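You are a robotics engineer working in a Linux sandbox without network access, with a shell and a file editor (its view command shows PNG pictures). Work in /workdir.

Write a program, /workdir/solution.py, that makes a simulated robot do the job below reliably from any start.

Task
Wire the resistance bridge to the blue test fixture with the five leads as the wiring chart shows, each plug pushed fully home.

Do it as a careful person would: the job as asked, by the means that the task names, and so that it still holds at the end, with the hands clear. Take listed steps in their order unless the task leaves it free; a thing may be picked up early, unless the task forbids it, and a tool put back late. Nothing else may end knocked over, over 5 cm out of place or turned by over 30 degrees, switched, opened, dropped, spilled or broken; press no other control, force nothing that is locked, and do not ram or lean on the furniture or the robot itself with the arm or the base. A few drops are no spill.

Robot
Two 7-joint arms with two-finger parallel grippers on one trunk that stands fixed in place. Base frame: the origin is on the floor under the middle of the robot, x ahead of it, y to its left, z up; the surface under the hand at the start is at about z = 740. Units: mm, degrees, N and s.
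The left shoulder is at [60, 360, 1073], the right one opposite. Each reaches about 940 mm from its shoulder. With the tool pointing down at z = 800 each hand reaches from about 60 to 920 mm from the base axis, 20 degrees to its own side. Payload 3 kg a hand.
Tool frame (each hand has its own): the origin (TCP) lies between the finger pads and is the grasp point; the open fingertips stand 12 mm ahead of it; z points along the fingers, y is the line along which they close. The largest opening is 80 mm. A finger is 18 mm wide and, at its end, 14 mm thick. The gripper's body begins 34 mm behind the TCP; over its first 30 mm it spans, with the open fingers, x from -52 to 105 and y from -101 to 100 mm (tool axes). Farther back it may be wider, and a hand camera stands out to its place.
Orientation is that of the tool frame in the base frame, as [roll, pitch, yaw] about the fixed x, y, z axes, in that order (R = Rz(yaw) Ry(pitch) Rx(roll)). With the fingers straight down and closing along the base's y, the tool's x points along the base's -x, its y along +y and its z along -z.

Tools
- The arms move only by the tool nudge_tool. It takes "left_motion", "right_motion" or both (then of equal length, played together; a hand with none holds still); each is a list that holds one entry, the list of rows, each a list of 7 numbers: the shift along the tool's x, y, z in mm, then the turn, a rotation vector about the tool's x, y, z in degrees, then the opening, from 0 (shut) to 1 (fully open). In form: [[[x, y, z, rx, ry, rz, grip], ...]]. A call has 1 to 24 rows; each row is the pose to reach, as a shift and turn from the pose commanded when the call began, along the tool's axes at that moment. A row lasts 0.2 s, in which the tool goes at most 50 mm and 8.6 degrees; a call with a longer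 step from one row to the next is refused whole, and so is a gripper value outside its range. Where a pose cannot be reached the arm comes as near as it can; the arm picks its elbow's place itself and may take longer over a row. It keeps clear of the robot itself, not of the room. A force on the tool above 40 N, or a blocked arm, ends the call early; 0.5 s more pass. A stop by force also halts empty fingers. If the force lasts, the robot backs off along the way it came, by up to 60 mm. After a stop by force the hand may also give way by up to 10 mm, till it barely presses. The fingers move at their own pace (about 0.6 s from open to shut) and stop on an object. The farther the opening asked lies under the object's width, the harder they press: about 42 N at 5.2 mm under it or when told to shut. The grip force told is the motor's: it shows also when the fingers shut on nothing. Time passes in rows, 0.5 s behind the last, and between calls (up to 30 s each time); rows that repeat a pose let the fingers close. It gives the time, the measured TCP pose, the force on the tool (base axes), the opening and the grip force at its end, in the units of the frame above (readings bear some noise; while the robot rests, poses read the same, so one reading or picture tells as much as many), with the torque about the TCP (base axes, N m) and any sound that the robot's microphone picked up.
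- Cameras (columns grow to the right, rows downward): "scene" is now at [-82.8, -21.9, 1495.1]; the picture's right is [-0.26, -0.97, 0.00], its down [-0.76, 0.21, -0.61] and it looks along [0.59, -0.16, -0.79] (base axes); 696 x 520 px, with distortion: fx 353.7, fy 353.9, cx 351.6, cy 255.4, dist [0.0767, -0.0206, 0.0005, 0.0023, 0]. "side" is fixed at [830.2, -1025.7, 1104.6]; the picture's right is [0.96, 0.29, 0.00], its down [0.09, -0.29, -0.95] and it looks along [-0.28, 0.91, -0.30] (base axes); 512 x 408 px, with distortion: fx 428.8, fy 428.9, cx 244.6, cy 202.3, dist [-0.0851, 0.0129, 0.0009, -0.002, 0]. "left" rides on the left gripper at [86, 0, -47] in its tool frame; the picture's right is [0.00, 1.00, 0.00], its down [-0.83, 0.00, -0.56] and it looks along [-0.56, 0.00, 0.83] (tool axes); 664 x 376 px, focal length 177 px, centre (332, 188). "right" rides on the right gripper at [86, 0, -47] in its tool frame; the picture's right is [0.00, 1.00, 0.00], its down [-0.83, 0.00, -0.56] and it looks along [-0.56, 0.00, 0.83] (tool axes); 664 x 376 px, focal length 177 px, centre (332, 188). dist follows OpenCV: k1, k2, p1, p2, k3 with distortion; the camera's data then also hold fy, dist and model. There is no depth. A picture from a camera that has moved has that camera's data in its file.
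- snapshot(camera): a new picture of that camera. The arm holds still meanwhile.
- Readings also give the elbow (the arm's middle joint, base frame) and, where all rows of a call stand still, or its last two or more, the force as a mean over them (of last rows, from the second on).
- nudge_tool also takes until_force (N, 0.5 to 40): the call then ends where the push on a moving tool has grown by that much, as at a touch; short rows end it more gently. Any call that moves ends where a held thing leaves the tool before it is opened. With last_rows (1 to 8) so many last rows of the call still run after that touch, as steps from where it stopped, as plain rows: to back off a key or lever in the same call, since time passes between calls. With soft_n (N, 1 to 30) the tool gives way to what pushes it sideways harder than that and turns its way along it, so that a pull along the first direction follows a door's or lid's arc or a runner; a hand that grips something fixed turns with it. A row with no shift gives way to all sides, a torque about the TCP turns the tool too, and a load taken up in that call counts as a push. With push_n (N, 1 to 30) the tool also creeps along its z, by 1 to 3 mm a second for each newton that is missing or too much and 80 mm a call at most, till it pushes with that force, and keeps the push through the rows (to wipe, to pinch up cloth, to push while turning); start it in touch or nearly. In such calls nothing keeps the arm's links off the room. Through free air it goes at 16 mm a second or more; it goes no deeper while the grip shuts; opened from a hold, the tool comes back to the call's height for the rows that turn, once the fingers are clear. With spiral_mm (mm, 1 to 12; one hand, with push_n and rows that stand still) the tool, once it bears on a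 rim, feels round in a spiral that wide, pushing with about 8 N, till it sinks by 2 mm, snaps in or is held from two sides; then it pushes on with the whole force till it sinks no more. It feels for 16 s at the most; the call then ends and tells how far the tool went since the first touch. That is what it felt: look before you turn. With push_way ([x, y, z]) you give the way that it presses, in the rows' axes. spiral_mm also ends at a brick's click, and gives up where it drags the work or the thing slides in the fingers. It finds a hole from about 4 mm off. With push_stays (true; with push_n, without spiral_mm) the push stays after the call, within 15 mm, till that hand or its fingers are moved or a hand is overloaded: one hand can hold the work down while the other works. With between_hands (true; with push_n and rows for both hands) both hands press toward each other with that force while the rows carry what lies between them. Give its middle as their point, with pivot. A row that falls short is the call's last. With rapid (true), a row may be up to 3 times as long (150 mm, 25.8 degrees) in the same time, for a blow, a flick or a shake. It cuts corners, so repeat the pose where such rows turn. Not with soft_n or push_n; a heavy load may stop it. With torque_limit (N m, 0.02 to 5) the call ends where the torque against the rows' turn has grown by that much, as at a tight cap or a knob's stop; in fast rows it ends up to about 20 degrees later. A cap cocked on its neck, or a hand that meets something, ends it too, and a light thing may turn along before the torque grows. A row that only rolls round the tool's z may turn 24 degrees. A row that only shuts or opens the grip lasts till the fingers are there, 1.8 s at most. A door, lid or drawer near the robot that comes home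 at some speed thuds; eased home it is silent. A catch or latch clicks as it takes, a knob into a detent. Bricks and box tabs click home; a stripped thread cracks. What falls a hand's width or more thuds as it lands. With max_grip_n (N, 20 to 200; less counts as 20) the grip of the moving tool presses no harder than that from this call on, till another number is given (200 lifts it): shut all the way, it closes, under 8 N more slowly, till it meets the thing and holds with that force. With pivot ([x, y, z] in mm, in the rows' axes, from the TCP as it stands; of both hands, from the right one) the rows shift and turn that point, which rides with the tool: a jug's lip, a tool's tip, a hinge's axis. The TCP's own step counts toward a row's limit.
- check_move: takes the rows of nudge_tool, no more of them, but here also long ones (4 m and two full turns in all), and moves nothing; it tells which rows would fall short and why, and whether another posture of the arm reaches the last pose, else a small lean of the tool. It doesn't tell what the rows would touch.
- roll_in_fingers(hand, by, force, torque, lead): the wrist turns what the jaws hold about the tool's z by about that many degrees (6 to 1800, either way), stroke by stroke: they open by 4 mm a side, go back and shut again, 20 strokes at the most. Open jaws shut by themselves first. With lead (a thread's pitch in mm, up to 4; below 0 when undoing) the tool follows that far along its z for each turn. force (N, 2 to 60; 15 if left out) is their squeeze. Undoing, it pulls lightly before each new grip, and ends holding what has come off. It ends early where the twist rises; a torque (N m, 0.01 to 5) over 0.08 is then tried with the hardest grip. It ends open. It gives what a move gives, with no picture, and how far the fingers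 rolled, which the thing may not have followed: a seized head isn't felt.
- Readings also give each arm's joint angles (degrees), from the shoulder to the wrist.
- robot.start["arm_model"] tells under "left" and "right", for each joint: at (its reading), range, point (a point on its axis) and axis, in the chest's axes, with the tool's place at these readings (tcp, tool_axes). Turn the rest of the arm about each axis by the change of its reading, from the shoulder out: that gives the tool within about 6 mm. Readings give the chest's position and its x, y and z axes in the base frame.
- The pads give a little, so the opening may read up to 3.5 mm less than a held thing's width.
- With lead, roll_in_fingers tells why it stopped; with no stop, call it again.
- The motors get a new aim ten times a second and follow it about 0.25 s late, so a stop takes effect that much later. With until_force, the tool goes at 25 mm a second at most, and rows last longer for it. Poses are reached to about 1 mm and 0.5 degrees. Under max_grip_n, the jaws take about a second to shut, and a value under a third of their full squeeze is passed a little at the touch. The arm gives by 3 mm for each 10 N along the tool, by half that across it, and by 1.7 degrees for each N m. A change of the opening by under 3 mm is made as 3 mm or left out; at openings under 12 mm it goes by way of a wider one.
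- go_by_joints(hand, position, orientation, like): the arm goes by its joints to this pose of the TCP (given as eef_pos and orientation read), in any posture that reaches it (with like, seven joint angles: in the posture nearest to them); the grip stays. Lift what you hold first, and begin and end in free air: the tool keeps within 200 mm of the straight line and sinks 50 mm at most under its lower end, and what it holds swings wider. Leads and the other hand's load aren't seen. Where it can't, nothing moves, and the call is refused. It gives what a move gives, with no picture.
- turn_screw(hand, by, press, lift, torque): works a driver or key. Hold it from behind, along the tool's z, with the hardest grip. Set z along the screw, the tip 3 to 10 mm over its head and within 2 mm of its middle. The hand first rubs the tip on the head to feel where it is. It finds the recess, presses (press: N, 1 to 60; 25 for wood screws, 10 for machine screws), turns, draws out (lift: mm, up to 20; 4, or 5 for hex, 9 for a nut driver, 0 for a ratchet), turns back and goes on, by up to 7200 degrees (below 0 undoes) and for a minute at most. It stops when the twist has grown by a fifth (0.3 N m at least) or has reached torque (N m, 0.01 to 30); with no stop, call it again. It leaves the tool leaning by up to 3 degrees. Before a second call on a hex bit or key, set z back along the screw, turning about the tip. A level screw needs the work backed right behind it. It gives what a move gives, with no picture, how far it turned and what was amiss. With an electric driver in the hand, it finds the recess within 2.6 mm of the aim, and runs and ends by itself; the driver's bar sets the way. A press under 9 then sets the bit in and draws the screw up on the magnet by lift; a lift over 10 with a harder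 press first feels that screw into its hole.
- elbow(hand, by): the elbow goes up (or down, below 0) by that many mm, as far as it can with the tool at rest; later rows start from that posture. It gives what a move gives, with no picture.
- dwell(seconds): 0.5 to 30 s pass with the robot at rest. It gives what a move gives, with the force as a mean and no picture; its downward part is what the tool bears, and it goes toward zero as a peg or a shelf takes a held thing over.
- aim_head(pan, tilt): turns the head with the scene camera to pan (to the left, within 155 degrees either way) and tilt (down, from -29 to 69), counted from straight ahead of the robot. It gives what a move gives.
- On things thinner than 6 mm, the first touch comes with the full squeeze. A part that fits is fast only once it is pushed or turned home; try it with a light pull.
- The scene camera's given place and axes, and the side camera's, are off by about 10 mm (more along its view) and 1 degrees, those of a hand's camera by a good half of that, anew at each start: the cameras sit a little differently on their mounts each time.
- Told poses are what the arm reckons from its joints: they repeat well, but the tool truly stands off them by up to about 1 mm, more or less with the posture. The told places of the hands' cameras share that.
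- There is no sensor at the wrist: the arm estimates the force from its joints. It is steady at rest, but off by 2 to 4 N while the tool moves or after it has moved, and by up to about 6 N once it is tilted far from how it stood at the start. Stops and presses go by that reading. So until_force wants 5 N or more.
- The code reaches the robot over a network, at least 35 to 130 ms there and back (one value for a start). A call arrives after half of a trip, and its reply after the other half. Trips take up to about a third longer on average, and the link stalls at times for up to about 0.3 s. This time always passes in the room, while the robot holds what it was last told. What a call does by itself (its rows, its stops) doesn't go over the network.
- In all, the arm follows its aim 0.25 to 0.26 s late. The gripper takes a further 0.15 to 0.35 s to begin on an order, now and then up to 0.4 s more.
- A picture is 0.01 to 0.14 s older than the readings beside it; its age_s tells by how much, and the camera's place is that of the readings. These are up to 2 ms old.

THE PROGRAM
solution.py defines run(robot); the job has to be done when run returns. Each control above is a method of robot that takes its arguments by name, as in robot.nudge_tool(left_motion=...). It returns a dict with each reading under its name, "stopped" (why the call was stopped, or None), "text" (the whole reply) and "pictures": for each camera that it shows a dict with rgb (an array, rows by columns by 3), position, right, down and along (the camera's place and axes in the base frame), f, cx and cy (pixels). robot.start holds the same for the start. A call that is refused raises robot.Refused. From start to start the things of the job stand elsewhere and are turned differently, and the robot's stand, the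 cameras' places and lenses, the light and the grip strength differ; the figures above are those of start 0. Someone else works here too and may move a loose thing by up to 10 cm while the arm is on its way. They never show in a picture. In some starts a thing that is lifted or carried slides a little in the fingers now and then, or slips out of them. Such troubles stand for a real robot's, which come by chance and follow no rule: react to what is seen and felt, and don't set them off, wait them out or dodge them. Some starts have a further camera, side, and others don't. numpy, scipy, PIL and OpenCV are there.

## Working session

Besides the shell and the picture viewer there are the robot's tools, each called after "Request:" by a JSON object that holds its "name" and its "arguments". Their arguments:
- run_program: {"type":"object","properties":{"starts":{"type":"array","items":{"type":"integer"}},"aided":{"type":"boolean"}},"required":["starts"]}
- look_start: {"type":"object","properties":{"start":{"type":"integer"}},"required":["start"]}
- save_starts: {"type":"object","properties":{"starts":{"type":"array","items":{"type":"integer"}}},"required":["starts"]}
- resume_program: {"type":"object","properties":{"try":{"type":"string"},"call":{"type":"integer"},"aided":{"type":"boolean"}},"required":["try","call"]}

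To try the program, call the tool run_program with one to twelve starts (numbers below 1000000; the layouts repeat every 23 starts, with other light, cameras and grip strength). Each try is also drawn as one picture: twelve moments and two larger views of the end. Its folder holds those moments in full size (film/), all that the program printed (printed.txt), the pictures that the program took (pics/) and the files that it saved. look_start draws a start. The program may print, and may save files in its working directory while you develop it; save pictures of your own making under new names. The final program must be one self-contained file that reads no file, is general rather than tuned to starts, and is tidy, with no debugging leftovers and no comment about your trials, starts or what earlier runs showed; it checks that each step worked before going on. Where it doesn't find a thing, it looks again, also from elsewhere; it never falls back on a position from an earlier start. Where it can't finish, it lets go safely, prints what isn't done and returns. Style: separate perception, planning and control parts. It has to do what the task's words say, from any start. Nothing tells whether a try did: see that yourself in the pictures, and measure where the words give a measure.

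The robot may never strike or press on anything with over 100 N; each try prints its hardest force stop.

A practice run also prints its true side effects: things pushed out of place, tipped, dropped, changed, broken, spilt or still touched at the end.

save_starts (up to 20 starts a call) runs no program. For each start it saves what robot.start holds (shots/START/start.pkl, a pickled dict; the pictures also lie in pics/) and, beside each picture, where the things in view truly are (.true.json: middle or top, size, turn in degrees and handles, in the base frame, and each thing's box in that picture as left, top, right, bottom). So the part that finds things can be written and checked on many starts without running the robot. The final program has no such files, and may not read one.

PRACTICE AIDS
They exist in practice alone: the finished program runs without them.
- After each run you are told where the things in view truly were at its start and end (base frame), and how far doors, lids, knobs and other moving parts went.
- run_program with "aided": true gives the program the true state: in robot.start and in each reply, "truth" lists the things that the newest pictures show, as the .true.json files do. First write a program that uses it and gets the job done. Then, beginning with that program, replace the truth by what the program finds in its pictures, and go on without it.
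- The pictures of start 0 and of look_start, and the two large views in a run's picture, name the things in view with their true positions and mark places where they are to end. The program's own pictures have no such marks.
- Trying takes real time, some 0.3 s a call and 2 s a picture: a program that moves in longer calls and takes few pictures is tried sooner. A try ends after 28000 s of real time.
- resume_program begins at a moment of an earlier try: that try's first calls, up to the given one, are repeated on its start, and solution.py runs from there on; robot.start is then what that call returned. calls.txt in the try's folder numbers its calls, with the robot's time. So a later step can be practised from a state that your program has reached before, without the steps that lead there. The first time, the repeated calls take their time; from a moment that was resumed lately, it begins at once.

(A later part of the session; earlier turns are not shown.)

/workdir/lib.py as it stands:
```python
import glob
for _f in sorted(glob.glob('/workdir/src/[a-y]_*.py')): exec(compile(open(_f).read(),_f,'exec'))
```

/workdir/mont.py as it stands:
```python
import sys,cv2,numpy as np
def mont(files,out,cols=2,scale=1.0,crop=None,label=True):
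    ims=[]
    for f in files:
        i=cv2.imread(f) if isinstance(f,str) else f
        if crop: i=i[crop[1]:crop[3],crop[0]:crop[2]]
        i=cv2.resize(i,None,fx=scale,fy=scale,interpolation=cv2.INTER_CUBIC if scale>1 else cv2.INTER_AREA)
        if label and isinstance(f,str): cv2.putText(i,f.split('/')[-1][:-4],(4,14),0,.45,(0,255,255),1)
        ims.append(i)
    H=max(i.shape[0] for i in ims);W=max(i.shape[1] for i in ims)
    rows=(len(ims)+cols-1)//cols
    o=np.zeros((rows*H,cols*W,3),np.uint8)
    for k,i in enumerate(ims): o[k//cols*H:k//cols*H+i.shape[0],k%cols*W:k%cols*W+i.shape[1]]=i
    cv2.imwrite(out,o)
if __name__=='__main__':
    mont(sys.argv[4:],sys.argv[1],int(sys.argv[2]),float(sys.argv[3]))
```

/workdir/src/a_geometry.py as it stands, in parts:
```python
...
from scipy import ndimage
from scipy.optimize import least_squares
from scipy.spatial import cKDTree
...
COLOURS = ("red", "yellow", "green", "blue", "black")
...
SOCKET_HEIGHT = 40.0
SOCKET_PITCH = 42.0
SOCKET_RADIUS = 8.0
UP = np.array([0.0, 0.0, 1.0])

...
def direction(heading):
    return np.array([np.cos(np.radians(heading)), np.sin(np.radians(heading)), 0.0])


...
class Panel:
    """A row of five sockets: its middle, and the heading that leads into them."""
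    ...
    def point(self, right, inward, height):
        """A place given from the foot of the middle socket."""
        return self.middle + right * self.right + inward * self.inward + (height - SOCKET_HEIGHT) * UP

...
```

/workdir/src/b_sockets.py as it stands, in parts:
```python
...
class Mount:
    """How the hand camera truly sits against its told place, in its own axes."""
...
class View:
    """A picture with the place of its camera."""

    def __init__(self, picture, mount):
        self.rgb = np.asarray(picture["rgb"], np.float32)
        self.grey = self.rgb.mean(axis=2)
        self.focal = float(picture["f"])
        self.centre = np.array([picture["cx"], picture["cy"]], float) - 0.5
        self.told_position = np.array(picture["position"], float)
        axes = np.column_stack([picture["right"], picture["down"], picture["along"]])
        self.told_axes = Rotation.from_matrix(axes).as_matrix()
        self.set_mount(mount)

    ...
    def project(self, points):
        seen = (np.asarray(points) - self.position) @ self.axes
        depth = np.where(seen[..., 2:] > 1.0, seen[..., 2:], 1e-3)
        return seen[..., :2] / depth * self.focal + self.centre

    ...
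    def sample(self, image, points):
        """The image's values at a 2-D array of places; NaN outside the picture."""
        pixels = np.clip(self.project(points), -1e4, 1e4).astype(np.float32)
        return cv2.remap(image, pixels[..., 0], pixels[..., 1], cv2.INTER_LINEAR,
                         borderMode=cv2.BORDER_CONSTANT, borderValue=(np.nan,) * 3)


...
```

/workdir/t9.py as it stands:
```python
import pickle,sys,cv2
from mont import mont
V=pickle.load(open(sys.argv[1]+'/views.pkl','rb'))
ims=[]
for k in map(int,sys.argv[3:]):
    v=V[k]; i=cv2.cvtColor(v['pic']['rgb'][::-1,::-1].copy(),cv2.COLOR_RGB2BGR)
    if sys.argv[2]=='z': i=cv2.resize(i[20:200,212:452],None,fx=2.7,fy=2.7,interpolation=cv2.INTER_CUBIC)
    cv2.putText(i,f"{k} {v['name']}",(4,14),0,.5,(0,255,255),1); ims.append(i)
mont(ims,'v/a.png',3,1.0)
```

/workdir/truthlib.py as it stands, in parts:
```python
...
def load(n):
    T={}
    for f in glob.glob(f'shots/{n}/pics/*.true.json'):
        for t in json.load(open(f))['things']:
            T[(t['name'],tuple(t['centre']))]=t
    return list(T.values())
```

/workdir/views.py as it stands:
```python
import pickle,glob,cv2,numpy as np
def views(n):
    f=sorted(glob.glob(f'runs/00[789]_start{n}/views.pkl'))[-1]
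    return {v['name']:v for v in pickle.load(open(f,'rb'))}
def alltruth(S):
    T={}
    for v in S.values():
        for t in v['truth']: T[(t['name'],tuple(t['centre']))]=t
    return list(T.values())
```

View /workdir/v/b.png

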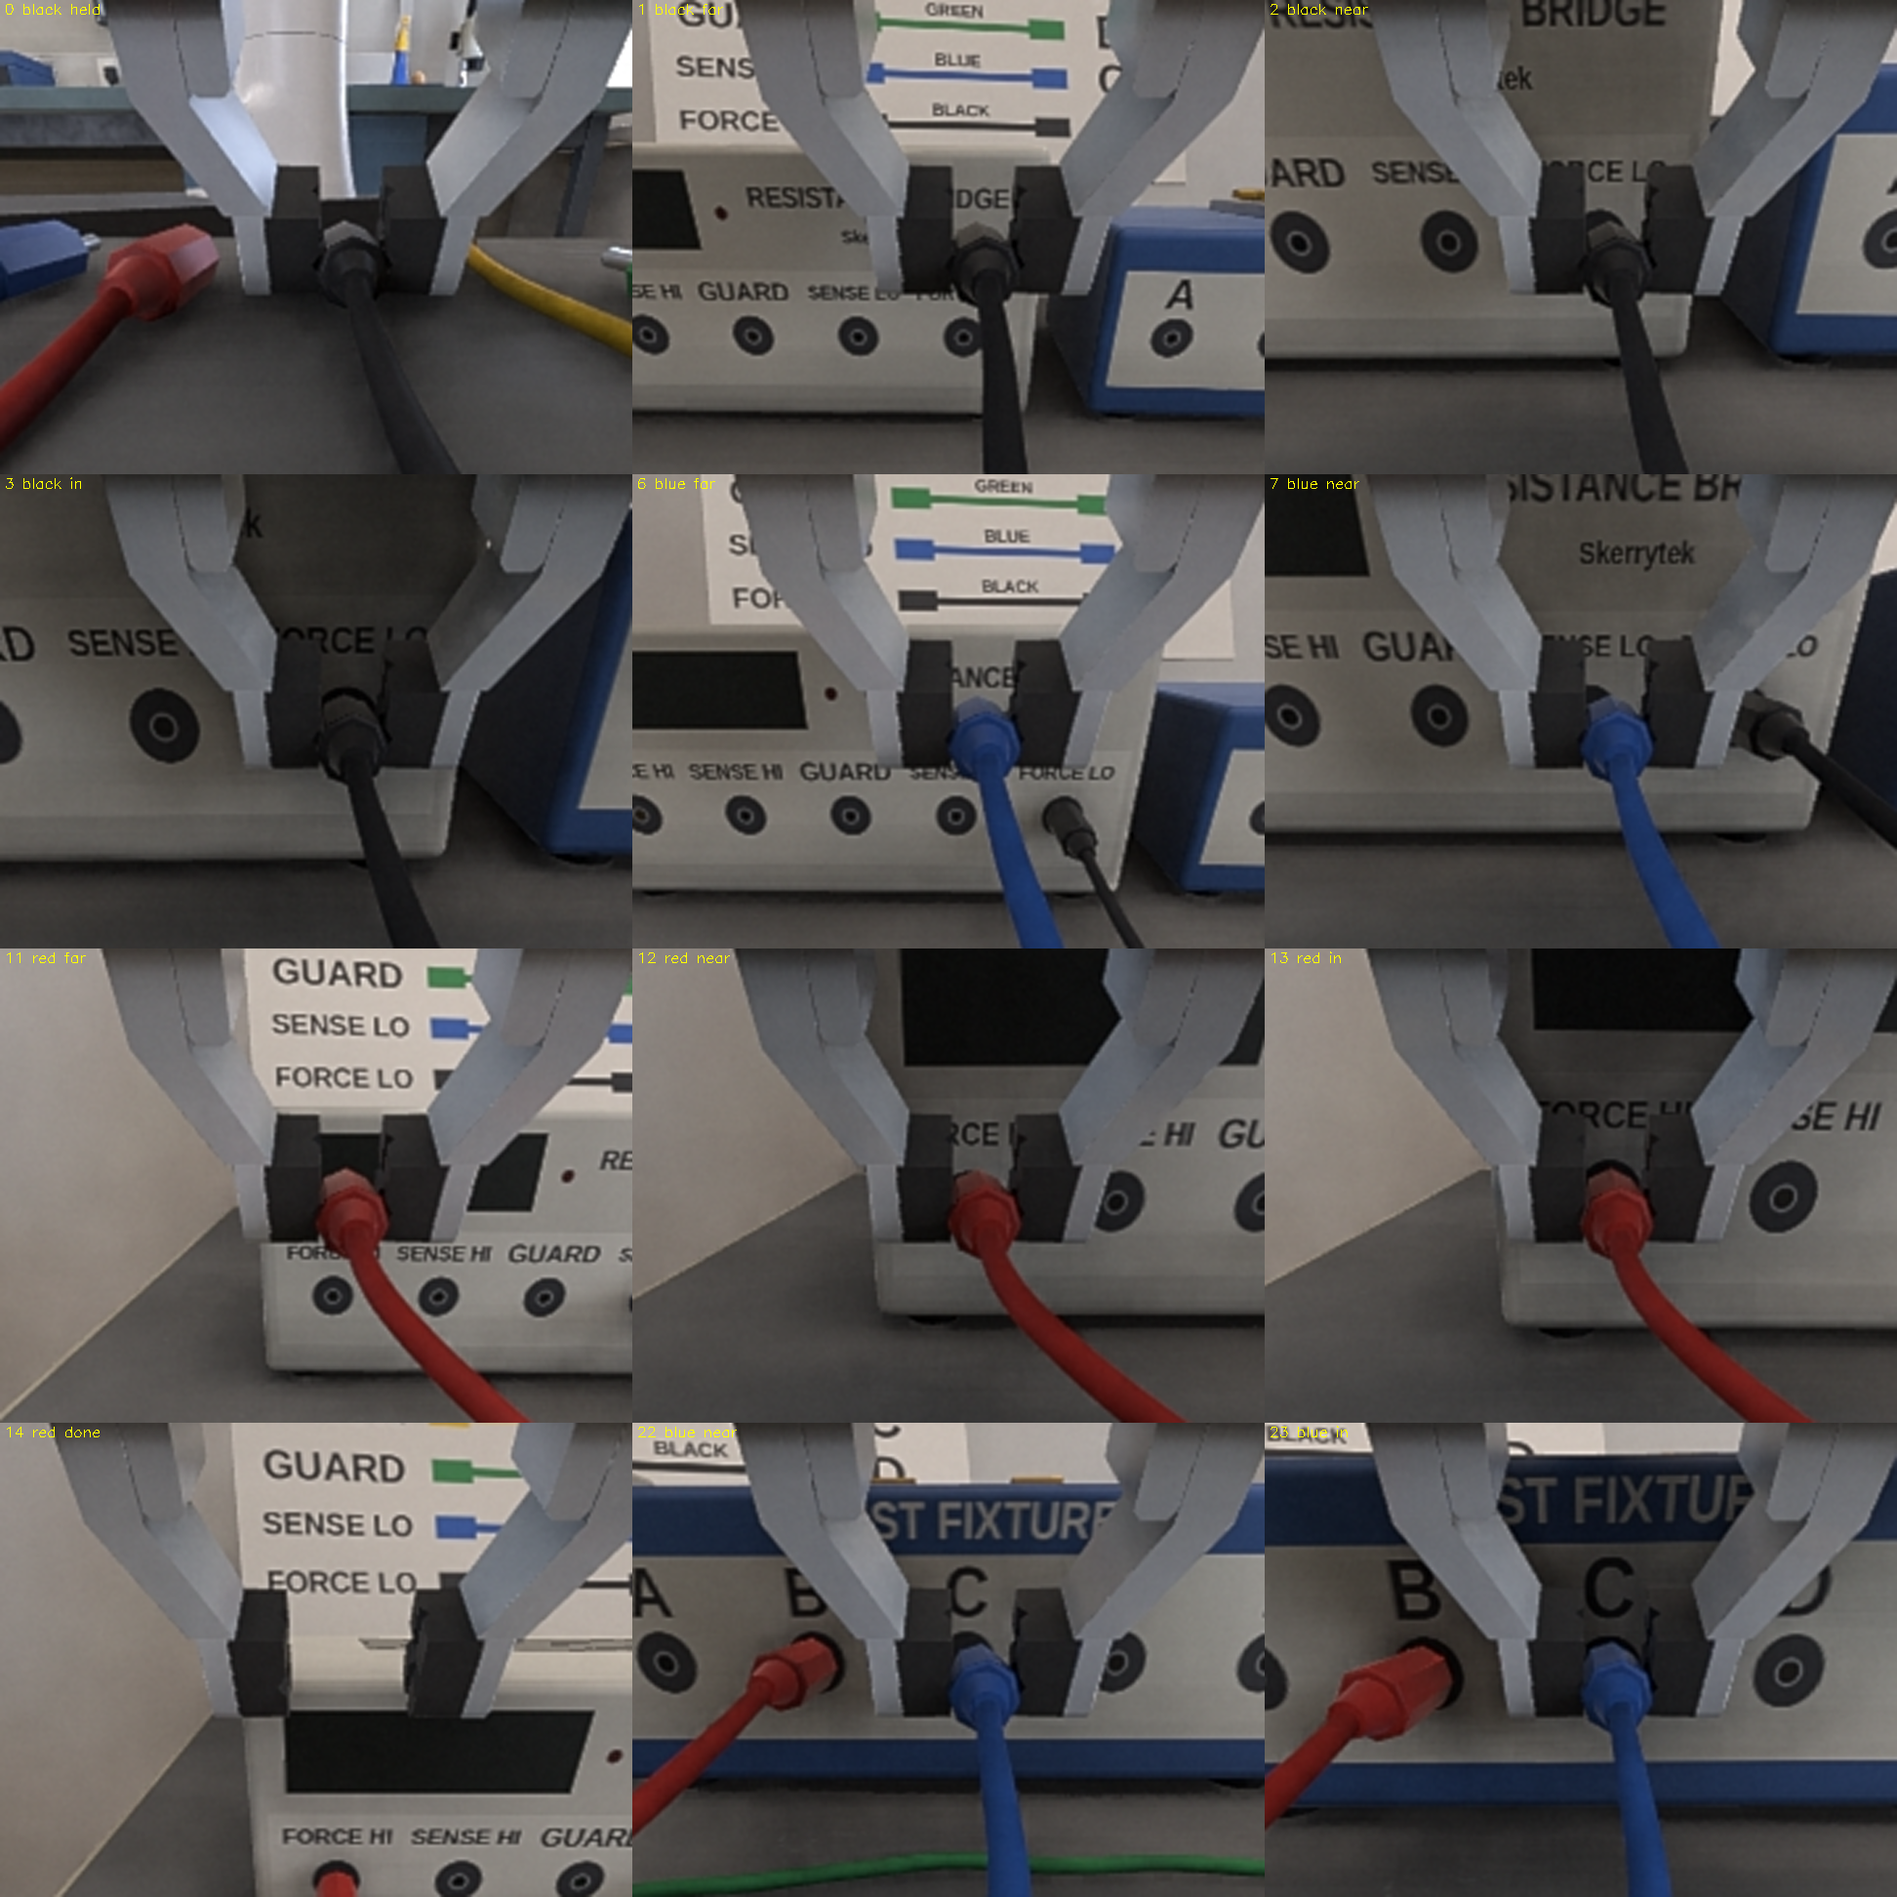

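View /workdir/v/a.png

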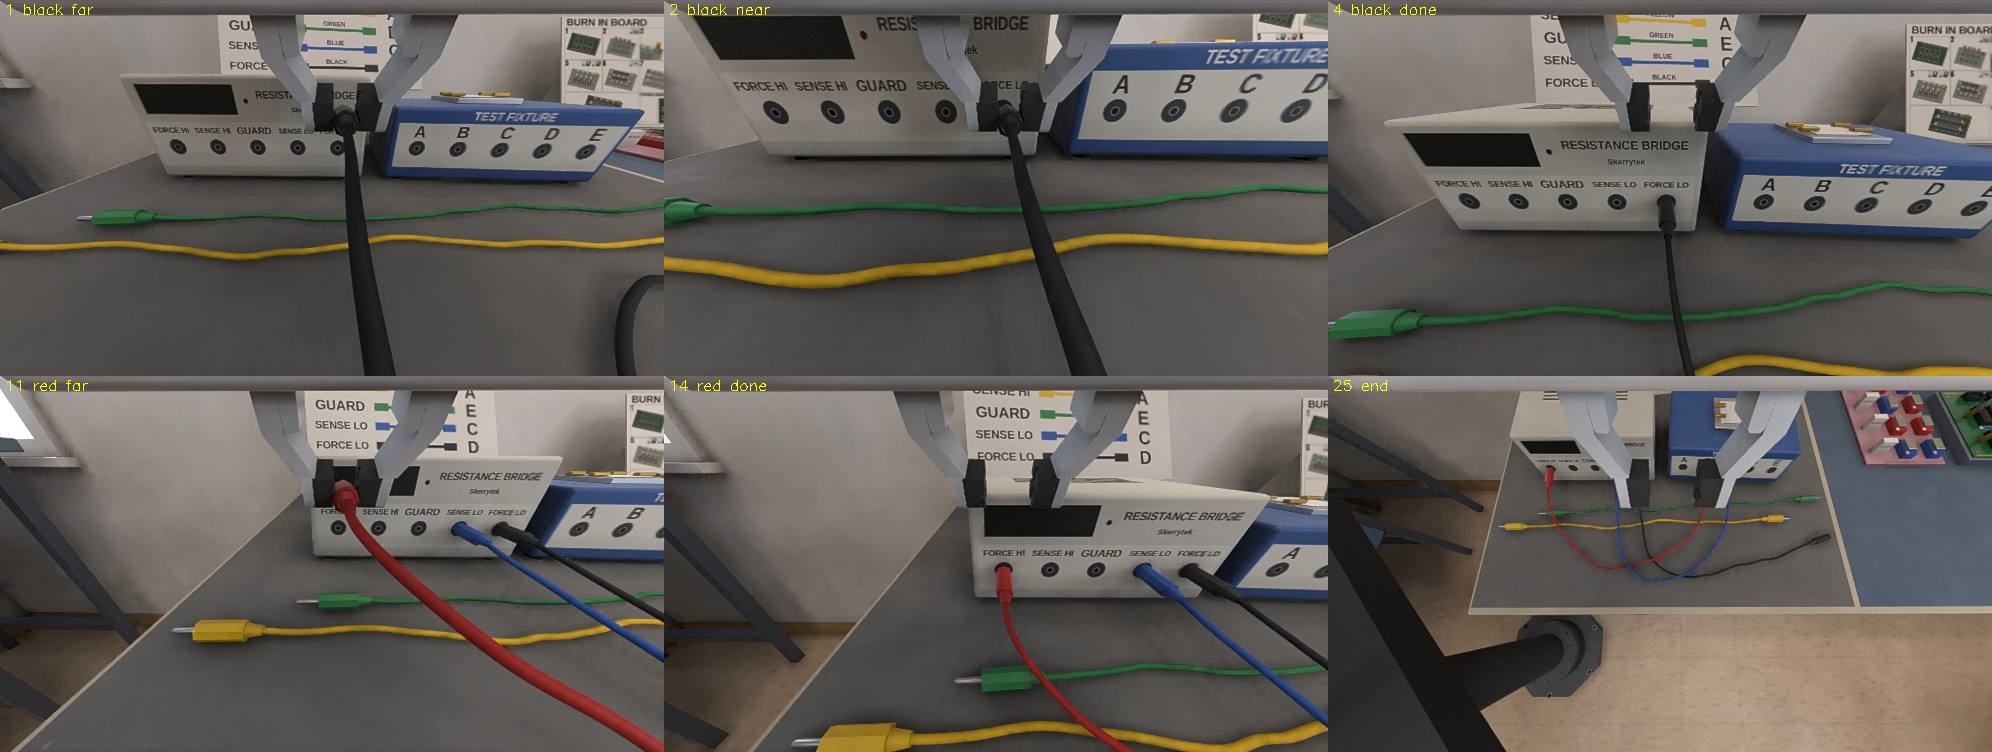

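```bash
cd /workdir && grep -n -i "stop\|heard" runs/010_start2/calls.txt | cut -c1-260 | head -20; sed -n 18,36p runs/010_start2/calls.txt | cut -c1-200; python t9.py runs/010_start2 z 0 1 5 6 7 8; grep SPIRAL runs/010_start2/log.txt | cut -c150-500
```

```text
18 25.9 s nudge_tool
19 26.7 s nudge_tool
20 27.9 s nudge_tool
21 28.6 s nudge_tool
22 29.4 s nudge_tool
23 30.2 s nudge_tool
24 31.6 s nudge_tool
25 31.6 s snapshot
26 31.7 s snapshot
27 33.3 s nudge_tool
28 36.8 s nudge_tool
29 36.9 s snapshot
30 38.7 s nudge_tool
31 39.5 s nudge_tool
32 40.3 s nudge_tool
33 41.0 s nudge_tool
34 41.1 s snapshot
35 41.2 s snapshot
36 42.4 s nudge_tool
 now the measured one snap ['the right tool went since the first touch: [10.6, 14.2, 3.2]', 'heard: snap', 'stopped in row 4 (right hand): it sank and bears again, or is held from two sides; the commanded pose is now the measured one']
 now the measured one None ['the right tool went since the first touch: [9.0, 9.2, -3.0]', 'stops so far: 1, the hardest at 40 N', 'stopped in row 4 (right hand): it sank and bears again, or is held from two sides; the commanded pose is now the measured one']
red one None ['the right tool went since the first touch: [10.2, 7.5, 3.1]', 'stops so far: 1, the hardest at 40 N', 'stopped in row 4 (right hand): it sank and bears again, or is held from two sides; the commanded pose is now the measured one']
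```

View /workdir/v/a.png

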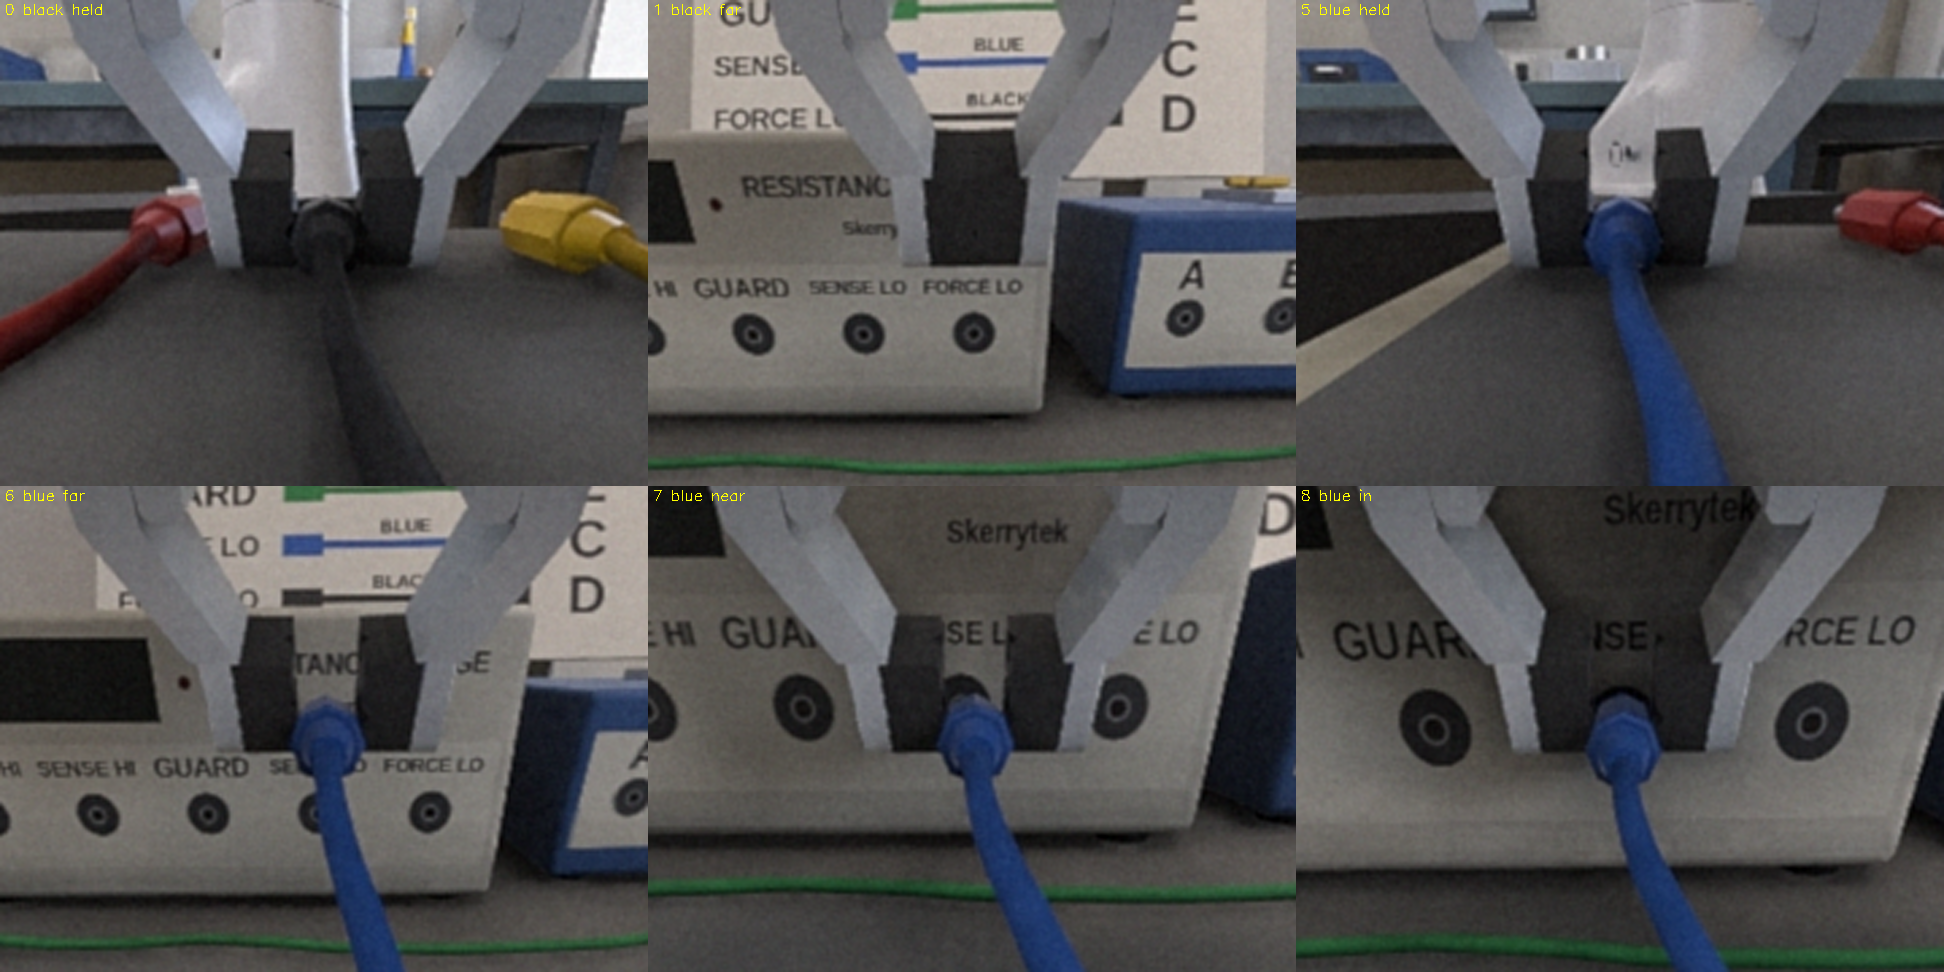

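```bash
cd /workdir && cat > t10.py <<'E'
from lib import *
from views import *
import pickle,sys
np.set_printoptions(precision=2,suppress=True,linewidth=200)
cal=pickle.load(open('cal.pkl','rb'))
rows={c:[] for c in COLOURS+('mat','bluemat','tape')}
for n in range(23):
    S=views(n); m=Mount(*cal[n][:2]); P=[Panel(*p) for p in cal[n][2]]
    T=alltruth(S)
    for k in ('t0','t2'):
        v=View(S[k]['pic'],m)
        G=P[0].point(0,0,0)+np.arange(-150,400,5.)[None,:,None]*P[0].right+np.arange(-250,-60,5.)[:,None,None]*P[0].inward
        mat=np.nanmedian(v.sample(v.rgb,G).reshape(-1,3),axis=0); rows['mat'].append(mat)
        gain=mat.mean()/mat
        if k=='t2':
            G=P[0].point(0,0,0)+np.arange(490,540,5.)[None,:,None]*P[0].right+np.arange(-200,-60,5.)[:,None,None]*P[0].inward
            rows['bluemat'].append(np.nanmedian(v.sample(v.rgb,G).reshape(-1,3),axis=0)*gain/mat.mean())
        for t in T:
            if 'banana' in t['name'] and np.linalg.norm(np.array(t['centre'])-v.position)<260:
                d=direction(t['yaw']+90); s=direction(t['yaw'])
                G=np.array(t['centre'])+np.arange(-8,9,2.)[None,:,None]*d+np.arange(-4,5,1.)[:,None,None]*s
                rows[t['name'].split()[0]].append(np.nanmedian(v.sample(v.rgb,G).reshape(-1,3),axis=0)*gain/mat.mean())
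for c,r in rows.items():
    if not r: continue
    r=np.array(r); r=r[np.isfinite(r).all(1)]; R,G,B=r.T; mx=r.max(1)
    F=np.c_[r,(R-np.maximum(G,B))/mx,(np.minimum(R,G)-B)/mx,(G-np.maximum(R,B))/mx,(B-R)/mx,(B-G)/mx]
    print(c,len(r));print(np.percentile(F,[0,5,50,95,100],axis=0))
E
python t10.py 2>/dev/null
```

```text
red 46
[[ 1.47  0.46  0.42  0.56 -0.   -0.69 -0.71 -0.03]
 [ 1.54  0.51  0.47  0.57  0.01 -0.68 -0.7  -0.03]
 [ 1.66  0.58  0.54  0.65  0.02 -0.65 -0.67 -0.02]
 [ 1.9   0.74  0.7   0.68  0.03 -0.57 -0.6  -0.01]
 [ 1.96  0.84  0.82  0.69  0.03 -0.56 -0.56  0.  ]]
yellow 45
[[ 1.65  1.39  0.42  0.14  0.53 -0.18 -0.79 -0.62]
 [ 1.87  1.58  0.44  0.15  0.55 -0.18 -0.78 -0.61]
 [ 2.05  1.72  0.55  0.16  0.57 -0.16 -0.73 -0.57]
 [ 2.25  1.9   0.63  0.18  0.61 -0.15 -0.7  -0.55]
 [ 2.38  2.03  0.72  0.18  0.62 -0.14 -0.7  -0.53]]
green 45
[[ 0.46  1.01  0.63 -0.59 -0.2   0.28  0.13 -0.39]
 [ 0.47  1.02  0.64 -0.56 -0.18  0.32  0.13 -0.39]
 [ 0.58  1.18  0.76 -0.51 -0.15  0.36  0.15 -0.36]
 [ 0.74  1.35  0.91 -0.45 -0.13  0.39  0.18 -0.32]
 [ 0.89  1.5   1.08 -0.41 -0.13  0.39  0.2  -0.28]]
blue 46
[[ 0.32  0.6   1.16 -0.73 -0.73 -0.48  0.53  0.38]
 [ 0.42  0.72  1.35 -0.69 -0.69 -0.47  0.56  0.4 ]
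 [ 0.61  0.94  1.67 -0.63 -0.63 -0.43  0.63  0.43]
 [ 0.79  1.11  1.86 -0.56 -0.56 -0.4   0.69  0.47]
 [ 0.86  1.21  2.09 -0.53 -0.53 -0.38  0.73  0.48]]
black 46
[[ 0.45  0.45  0.46 -0.12 -0.12 -0.09 -0.01  0.01]
 [ 0.5   0.51  0.54 -0.1  -0.1  -0.08  0.02  0.02]
 [ 0.62  0.63  0.66 -0.07 -0.07 -0.05  0.07  0.05]
 [ 0.77  0.8   0.85 -0.02 -0.03 -0.02  0.1   0.08]
 [ 0.91  0.91  0.93  0.01 -0.01 -0.01  0.12  0.09]]
mat 46
[[ 70.78  68.97  67.    -0.01  -0.02  -0.1   -0.18  -0.09]
 [ 78.26  75.23  69.56   0.01   0.    -0.08  -0.16  -0.07]
 [ 93.27  90.18  85.19   0.05   0.04  -0.05  -0.09  -0.04]
 [110.84 104.6  101.41   0.08   0.07  -0.01  -0.01  -0.  ]
 [111.53 107.44 103.06   0.1    0.09  -0.01   0.01   0.02]]
bluemat 23
[[ 0.93  1.07  1.29 -0.3  -0.3  -0.18  0.27  0.16]
 [ 0.95  1.11  1.33 -0.29 -0.29 -0.18  0.27  0.16]
 [ 1.    1.16  1.38 -0.28 -0.28 -0.17  0.28  0.17]
 [ 1.06  1.23  1.48 -0.27 -0.27 -0.16  0.29  0.18]
 [ 1.07  1.25  1.51 -0.27 -0.27 -0.16  0.3   0.18]]
```

```bash
cd /workdir && cat >> src/a_geometry.py <<'E'

@dataclass
class Block:
    """An upright box, given by its limits in a panel's frame."""
    frame: Panel
    low: tuple
    high: tuple

    def distance(self, points):
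        """Distance of points from the box, below 0 inside it."""
        local = self.frame.local(points)
        beyond = np.maximum(self.low - local, local - self.high)
        return np.linalg.norm(np.maximum(beyond, 0), axis=-1) + np.minimum(beyond.max(axis=-1), 0)

    def hides(self, eye, points):
        """Whether the box stands between the eye and each point."""
        start = self.frame.local(eye)
        rays = self.frame.local(points) - start + 1e-6
        near, far = (self.low - start) / rays, (self.high - start) / rays
        entry, leave = np.minimum(near, far).max(axis=-1), np.maximum(near, far).min(axis=-1)
        return (entry < leave) & (entry < 1) & (leave > 0)


@dataclass
class Plug:
    """A loose plug: its middle, the heading of its pin, and how well it was seen."""
    colour: str
    middle: np.ndarray
    heading: float
    score: float = 0.0

    def along(self, distance):
        return self.middle + distance * direction(self.heading)


@dataclass
class Bench:
    """What is known of the work place.  The frame is the bridge's front as first found."""
    frame: Panel
    panels: list
    white: np.ndarray = field(default_factory=lambda: np.ones(3))
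    plugged: dict = field(default_factory=dict)

    @property
    def table(self):
        return self.frame.middle[2] - SOCKET_HEIGHT

    def boxes(self):
        return [Block(self.panels[BRIDGE], (-113, 0, 0), (113, 150, 105)),
                Block(self.panels[FIXTURE], (-116, 0, 0), (116, 150, 82))]

    def seated_plugs(self):
        return [Block(self.panels[number], ((index - 2) * SOCKET_PITCH - 7, -42, SOCKET_HEIGHT - 7),
                      ((index - 2) * SOCKET_PITCH + 7, 0, SOCKET_HEIGHT + 7))
                for number, index in self.plugged]

E
python - <<'E'
import re
p='/workdir/src/a_geometry.py'; s=open(p).read()
s=s.replace('''UP = np.array''','''BRIDGE, FIXTURE = 0, 1
PLUG_RADIUS = 6.5
PIN_TIP, BODY_FRONT, BODY_BACK, PLUG_END = 28.5, 10.5, -17.5, -28.5   # along a plug, from its middle
UP = np.array''')
open(p,'w').write(s)
E
cat > src/c_leads.py <<'E'

# =============================================================================
# Perception: leads and plugs
# =============================================================================

def ramp(values, low, high):
    return np.clip((values - low) / (high - low), 0.0, 1.0)


def colour_shares(rgb):
    """How much each pixel of a white-balanced image looks like each bright lead."""
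    red, green, blue = np.moveaxis(rgb / (rgb.max(axis=-1, keepdims=True) + 6.0), -1, 0)
    return {"red": ramp(red - np.maximum(green, blue), 0.2, 0.45),
            "yellow": ramp(np.minimum(red, green) - blue, 0.24, 0.44),
            "green": ramp(green - np.maximum(red, blue), 0.08, 0.24),
            "blue": ramp(blue - red, 0.32, 0.5)}


def behind_hand(view, points):
    """Whether points are out of the picture or may be hidden by the fingers."""
    column, row = np.moveaxis(view.project(points) - view.centre, -1, 0)
    reach = (view.opening / 2 + 14) * 1.8 + 20 + 1.1 * (row - 42)
    return (row > 140) | (row < -186) | (np.abs(column) > 330) | ((row > 42) & (np.abs(column) < reach))


class TopView:
    """A patch of the table seen from straight above, pieced together from views."""

    def __init__(self, views, bench, low, high, step):
        self.frame, self.low, self.step = bench.frame, np.array(low, float), step
        right, inward = np.meshgrid(*(np.arange(a, b, step) for a, b in zip(low, high)))
        self.places = self.frame.point(right[..., None], inward[..., None], PLUG_RADIUS - 1.0)
        nearest = np.full(right.shape, np.inf)
        self.shares = {name: np.zeros(right.shape, np.float32) for name in COLOURS + ("pin",)}
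        for view in views:
            hidden = behind_hand(view, self.places)
            for block in bench.boxes() + bench.seated_plugs():
                hidden |= Block(block.frame, np.subtract(block.low, 2), np.add(block.high, 2)).hides(
                    view.position, self.places)
            distance = np.where(hidden, np.inf, np.linalg.norm(self.places - view.position, axis=-1))
            rgb = np.nan_to_num(view.sample(view.rgb, self.places)) / bench.white.astype(np.float32)
            for name, share in self.classify(rgb, hidden).items():
                np.copyto(self.shares[name], share, where=distance < nearest, casting="unsafe")
            nearest = np.minimum(nearest, distance)
        self.seen = np.isfinite(nearest)

    def disc(self, width):
        size = 2 * int(width / self.step / 2) + 1
        return cv2.getStructuringElement(cv2.MORPH_ELLIPSE, (size, size))

    def classify(self, rgb, hidden):
        rgb = cv2.GaussianBlur(rgb, (0, 0), 0.6 / self.step)
        shares = colour_shares(rgb)
        bright = sum(shares.values())
        plain = 1.0 - cv2.dilate(np.minimum(2 * bright, 1).astype(np.float32), self.disc(3))
        grey = rgb.mean(axis=-1)
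        thin = grey - cv2.morphologyEx(grey, cv2.MORPH_OPEN, self.disc(8))
        mat = np.where(hidden | (plain < 0.5), 0, grey - thin).astype(np.float32)
        ground = cv2.morphologyEx(mat, cv2.MORPH_CLOSE, self.disc(23)) + 1.0
        shares["black"] = ramp(1.0 - grey / ground, 0.1, 0.35) * plain
        shares["pin"] = ramp(thin / ground, 0.1, 0.5) * plain
        return shares

    def pixels(self, points):
        return (self.frame.local(points)[..., :2] - self.low) / self.step

    def value(self, image, points):
        column, row = np.moveaxis(self.pixels(points), -1, 0)
        return ndimage.map_coordinates(image, [row, column], order=1)

    def cable_points(self, colour):
        """Places on the table's plane at which a lead of this colour shows."""
        strong = (self.shares[colour] > 0.6).astype(np.uint8)
        return self.places[cv2.morphologyEx(strong, cv2.MORPH_OPEN, self.disc(3)) > 0]


def plug_weights(along, across):
    """Templates of a plug seen from above: for the lead's colour, and for bright metal."""
    across = np.abs(across)

    def patch(back, front, inner, outer):
        weight = (ramp(along, back - 0.7, back + 0.7) * ramp(along, front + 0.7, front - 0.7)
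                  * ramp(across, inner - 0.7, inner + 0.7) * ramp(across, outer + 0.7, outer - 0.7))
        return weight / weight.sum()

    colour = (0.4 * patch(BODY_BACK, BODY_FRONT, -1, 3.5) + 0.6 * patch(BODY_BACK, BODY_FRONT, 3.5, 7)
              - 0.6 * patch(BODY_BACK, BODY_FRONT, 8.5, 12) - 0.5 * patch(BODY_FRONT + 1, 22, -1, 7)
              + 0.3 * patch(-42, BODY_BACK, -1, 2.2) - 0.3 * patch(-42, -24, 5, 9))
    metal = 0.4 * (patch(BODY_FRONT + 2, PIN_TIP - 1, -1, 1.8) - patch(BODY_FRONT + 2, PIN_TIP, 4, 7))
    return colour.astype(np.float32), metal.astype(np.float32)


def find_plugs(top, colour, count, headings=range(0, 360, 10)):
    """The best few matches for a plug of this colour."""
    steps = np.arange(-int(44 / top.step), int(44 / top.step) + 1) * top.step
    offsets = steps[None, :, None] * top.frame.right + steps[:, None, None] * top.frame.inward
    best, best_heading = np.full(top.seen.shape, -1.0), np.zeros(top.seen.shape)
    for heading in headings:
        weights = plug_weights(offsets @ direction(heading), offsets @ direction(heading + 90))
        score = sum(cv2.filter2D(top.shares[name], -1, weight, borderType=cv2.BORDER_CONSTANT)
                    for name, weight in zip((colour, "pin"), weights))
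        best_heading[score > best] = heading
        best = np.maximum(best, score)
    plugs = []
    for _ in range(count):
        peak = np.unravel_index(np.argmax(best), best.shape)
        plugs.append(refine_plug(top, Plug(colour, top.places[peak] + UP, best_heading[peak])))
        best[np.linalg.norm(top.places - top.places[peak], axis=-1) < 30] = -1
    return plugs


def refine_plug(top, plug):
    """The plug's pose, fitted finely."""
    along, across = np.meshgrid(np.arange(-43, 30, 0.7), np.arange(-12.6, 12.7, 0.7))
    weights = plug_weights(along, across)

    def moved(change):
        middle = plug.along(change[0]) + change[1] * direction(plug.heading + 90)
        return Plug(plug.colour, middle, plug.heading + 3 * change[2])

    def misfit(change):
        trial = moved(change)
        points = trial.along(along[..., None]) + across[..., None] * direction(trial.heading + 90)
        return -sum((top.value(top.shares[name], points) * weight).sum()
                    for name, weight in zip((plug.colour, "pin"), weights))

    fit = minimize(misfit, np.zeros(3), method="Nelder-Mead",
                   options={"initial_simplex": np.vstack([np.zeros(3), np.eye(3)]), "xatol": 0.05, "fatol": 1e-3})
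    found = moved(fit.x)
    found.score = -fit.fun
    return found


def trace_cable(top, plug, length=300.0, stride=10.0):
    """Points along the cable, from the plug's end on."""
    share = cv2.GaussianBlur(top.shares[plug.colour], (0, 0), 1.0 / top.step)
    bends = np.arange(-24.0, 24.1, 3.0)
    paths = plug.along(PLUG_END)[None, None]
    headings, scores = np.array([plug.heading + 180.0]), np.zeros(1)
    for _ in range(int(length / stride)):
        turns = (headings[:, None] + bends).ravel()
        parents = np.repeat(np.arange(len(paths)), len(bends))
        steps = stride * np.column_stack([np.cos(np.radians(turns)), np.sin(np.radians(turns)), 0 * turns])
        probes = paths[parents, -1][:, None] + steps[:, None] * np.array([0.33, 0.67, 1.0])[:, None]
        gains = scores[parents] + top.value(share, probes).mean(axis=1) - np.tile((bends / 35) ** 2, len(paths))
        order = np.argsort(-gains)
        cells = np.round(np.column_stack([probes[order, -1, :2] / 1.5, turns[order] / 8]))
        keep = order[np.sort(np.unique(cells, axis=0, return_index=True)[1])[:120]]
        paths = np.concatenate([paths[parents[keep]], probes[keep, -1:]], axis=1)
        headings, scores = turns[keep], gains[keep]
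    return paths[0]

E
sed -i 's/from scipy.optimize import least_squares/from scipy.optimize import least_squares, minimize/' src/a_geometry.py
sed -i 's/    def __init__(self, picture, mount):/    def __init__(self, picture, mount, opening=80.0):\n        self.opening = opening/' src/b_sockets.py
cat > tl.py <<'E'
from lib import *
from views import *
from mont import mont
import pickle,sys,time
np.set_printoptions(precision=1,suppress=True,linewidth=200)
cal=pickle.load(open('cal.pkl','rb'))
def setup(n):
    S=views(n); m=Mount(*cal[n][:2]); P=[Panel(*p) for p in cal[n][2]]; b=Bench(P[0],P)
    v=View(S['over']['pic'],m)
    G=P[0].point(np.arange(-150,400,5.)[None,:,None],np.arange(-250,-60,5.)[:,None,None],0)
    mat=np.nanmedian(v.sample(v.rgb,G).reshape(-1,3),axis=0); b.white=mat/mat.mean()
    return S,m,b
BGR=dict(red=(0,0,255),yellow=(0,220,255),green=(0,200,0),blue=(255,80,0),black=(160,160,160),pin=(255,255,255))
def draw(top,plugs=(),paths=()):
    im=sum(top.shares[c][...,None]*np.array(BGR[c])*.8 for c in BGR)+(~top.seen)[...,None]*np.array([50,0,50])
    im=np.clip(im,0,255).astype(np.uint8)
    for p in plugs:
        a,b=top.pixels(p.along(-17.5)),top.pixels(p.along(28.5)); cv2.line(im,tuple(np.round(a).astype(int)),tuple(np.round(b).astype(int)),(255,0,255),1)
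    for p in paths:
        for q in top.pixels(p): cv2.circle(im,tuple(np.round(q).astype(int)),1,(255,255,255),-1)
    return im[::-1].copy()
E
cat > t11.py <<'E'
from tl import *
ims=[]
for n in map(int,sys.argv[1:]):
    S,m,b=setup(n); T=alltruth(S); t0=time.time()
    top=TopView([View(S[k]['pic'],m) for k in ('t0','t1','t2','over','c1','c7')],b,(-230,-290),(560,80),1.25); t1=time.time()
    s=''; PL=[]; paths=[]
    for c in COLOURS:
        P=find_plugs(top,c,3); PL+=P[:2]; s+=' | '+c[:3]
        for p in P[:2]:
            t=min([t for t in T if t['name']==c+' banana plug'],key=lambda t:np.linalg.norm(t['centre']-p.middle))
            d=p.middle-t['centre']; e=np.array([d@direction(p.heading),d@direction(p.heading+90),(p.heading-t['yaw'])%180-90])
            s+=' %.2f'%p.score+(f'{e}' if (np.abs(e)>(3,2.5,3.5)).any() else '')
            paths.append(trace_cable(top,p,220))
        s+=' (%.2f)'%P[2].score
    print(n,s,'%.1f %.1f'%(t1-t0,time.time()-t1)); ims.append(draw(top,PL,paths))
mont(ims[:12],'v/a.png',3,1)
E
python t11.py 0 3 5 7 9 13 14 15 17 20 8 10 1 2 4 6 11 12 16 18 19 21 22
```

```text
0  | red 1.55 1.42[ 3.4 -0.   0.6] (0.78) | yel 1.51 1.57 (0.79) | gre 1.53 1.31 (0.78) | blu 1.53 1.47 (0.82) | bla 1.09 0.76[-137.1  132.1   79.9] (0.69) 0.5 3.0
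3  | red 1.48 1.40[ 4.3 -0.8 -0. ] (0.76) | yel 1.60 1.56 (0.80) | gre 1.56 1.38 (0.83) | blu 1.50 1.46 (0.82) | bla 0.90[-34.4  -4.4  -5.2] 0.96[-23.4   2.4   9.7] (0.73) 0.5 3.0
5  | red 1.54 1.39[ 3.1  0.5 -0.3] (0.77) | yel 1.32 1.43[ 4.7 -1.1 -1.2] (0.78) | gre 1.57 1.40 (0.80) | blu 1.57 1.22[ 4.8  0.2 -0.8] (0.79) | bla 1.47 1.05[ 3.7 -0.7  0.8] (0.86) 0.5 3.0
7  | red 1.48 1.32 (0.80) | yel 1.54 1.57 (0.79) | gre 1.44 1.46 (0.76) | blu 1.41 1.48 (0.81) | bla 1.07[4.2 0.4 1.1] 0.95 (0.80) 0.5 2.9
9  | red 1.53 1.44[3.9 1.6 1.5] (0.81) | yel 1.58 1.45[4.  1.4 1. ] (0.80) | gre 1.44[ 4.3 -0.  -0.5] 1.57 (0.85) | blu 1.47[2.2 2.5 1.2] 1.46 (0.77) | bla 1.04 0.87[9.3 7.3 9.9] (0.86) 0.5 2.8
13  | red 1.49 1.48[ 4.4  0.3 -0.1] (0.78) | yel 1.57 1.57 (0.83) | gre 1.34 1.15 (0.74) | blu 1.50 1.47[3.9 0.5 1.1] (0.79) | bla 1.11[-12.6  -1.   -0.2] 1.00 (0.58) 0.5 2.8
14  | red 1.52 1.46 (0.81) | yel 1.55 1.57 (0.83) | gre 1.36 1.42 (0.73) | blu 1.37 1.25 (0.86) | bla 0.85[-39.4   2.9   4. ] 1.01 (0.78) 0.5 2.9
15  | red 1.51 1.35[3.4 0.3 0.2] (0.77) | yel 1.56 1.51 (0.79) | gre 1.56 1.45 (0.79) | blu 1.54 1.44 (0.79) | bla 0.94[-23.2   3.8   9.4] 0.84 (0.74) 0.5 3.0
17  | red 1.49 1.56 (0.78) | yel 1.58 1.46 (0.79) | gre 1.45 1.03[ 2.5 -2.1 -6.6] (0.79) | blu 1.52 1.23 (0.72) | bla 1.11 1.07[-27.2   0.9   1.7] (0.72) 0.5 2.8
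20  | red 1.56 1.54 (0.80) | yel 1.55 1.00[5.  0.8 2.5] (0.87) | gre 1.51 1.51 (0.77) | blu 1.50 1.54 (0.80) | bla 1.31 1.00[-9.8  0.9  0.1] (0.61) 0.5 2.8
8  | red 1.56 1.45 (0.79) | yel 1.54 1.55 (0.75) | gre 1.48 1.55[3.3 1.4 1.4] (0.82) | blu 1.50 1.46 (0.77) | bla 0.96[5.1 0.1 0.6] 0.72[-50.5  -2.5   3.1] (0.67) 0.5 2.8
10  | red 1.45 1.39 (0.75) | yel 1.54 1.55[ 3.2 -1.  -0.4] (0.79) | gre 1.33 1.41 (0.78) | blu 1.49 1.44 (0.77) | bla 1.05[-26.9   0.3   1. ] 1.02 (0.74) 0.5 2.7
1  | red 1.48[ 3.8 -0.3 -1. ] 1.55 (0.78) | yel 1.59 1.57 (0.80) | gre 1.55 1.45[4.7 0.5 0.3] (0.83) | blu 1.47 1.27[ 6.5 -0.5 -1.8] (0.79) | bla 1.07[-25.   -1.2   0.4] 0.78[  82.6 -108.1  -84.9] (0.99) 0.5 2.8
2  | red 1.55 1.50 (0.77) | yel 1.56 1.59 (0.79) | gre 1.40[3.8 0.4 0.9] 1.37 (0.77) | blu 1.52 1.55 (0.80) | bla 1.26 1.09 (0.83) 0.5 2.6
4  | red 1.49 1.55 (0.79) | yel 1.55 1.54 (0.76) | gre 1.47 1.49[3.4 0.6 0.6] (0.80) | blu 1.47 1.51 (0.79) | bla 1.28 0.91[-35.1   3.3   4.3] (0.87) 0.5 2.8
6  | red 1.53 1.50 (0.79) | yel 1.53 1.59[ 1.3 -2.7 -1.4] (0.82) | gre 1.55 1.37[ 3.6 -2.3 -2.4] (0.82) | blu 1.52 1.46 (0.82) | bla 1.19[-24.9   4.    7.3] 1.03 (0.72) 0.5 2.8
11  | red 1.54 1.55[4.  1.  1.2] (0.79) | yel 1.60 1.54[ 3.4 -0.1 -0.3] (0.78) | gre 1.45[ 3.3 -1.3 -1.6] 1.56 (0.82) | blu 1.43[3.1 0.9 1.1] 0.99[ 6.2 -1.1 -2.3] (0.75) | bla 1.22 0.96[-35.    1.5   2. ] (0.74) 0.5 2.9
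12  | red 1.51 1.50 (0.80) | yel 1.51 1.52 (0.79) | gre 1.45 1.28 (0.74) | blu 1.45 1.45 (0.78) | bla 1.02 0.98 (0.86) 0.5 2.9
16  | red 1.43[3.2 0.6 1.3] 1.46 (0.78) | yel 1.52 1.53 (0.81) | gre 1.49 1.29 (0.82) | blu 1.36[4.1 0.8 0.7] 1.44 (0.79) | bla 1.16[-7.1 -0.1  0.4] 1.10 (0.78) 0.5 2.9
18  | red 1.44[5.  1.1 1.5] 1.47 (0.80) | yel 1.56 1.53[ 4.9 -0.3 -0.6] (0.80) | gre 1.52 1.35[ 5.8 -1.5 -1.2] (0.74) | blu 1.47[3.2 1.8 2. ] 1.20[ 3.5 -2.3 -0.6] (0.77) | bla 1.06 1.04[-26.1  -1.8  -0.2] (0.79) 0.5 2.9
19  | red 1.50 1.42 (0.79) | yel 1.58 1.54 (0.81) | gre 1.50 1.36[4.6 0.9 0.1] (0.82) | blu 1.52 1.41 (0.80) | bla 1.22 1.02 (0.84) 0.5 2.9
21  | red 1.52 1.39 (0.77) | yel 1.55 1.57 (0.80) | gre 1.53 1.50 (0.82) | blu 1.53 1.40 (0.84) | bla 1.29 1.18 (0.75) 0.5 2.8
22  | red 1.42[4.2 0.5 1.7] 1.50 (0.79) | yel 1.51 1.57 (0.81) | gre 1.34 1.37 (0.78) | blu 1.39[4.  0.9 0.4] 1.46 (0.78) | bla 1.03 1.05[-26.5  -0.5  -0.3] (0.80) 0.5 3.0
```

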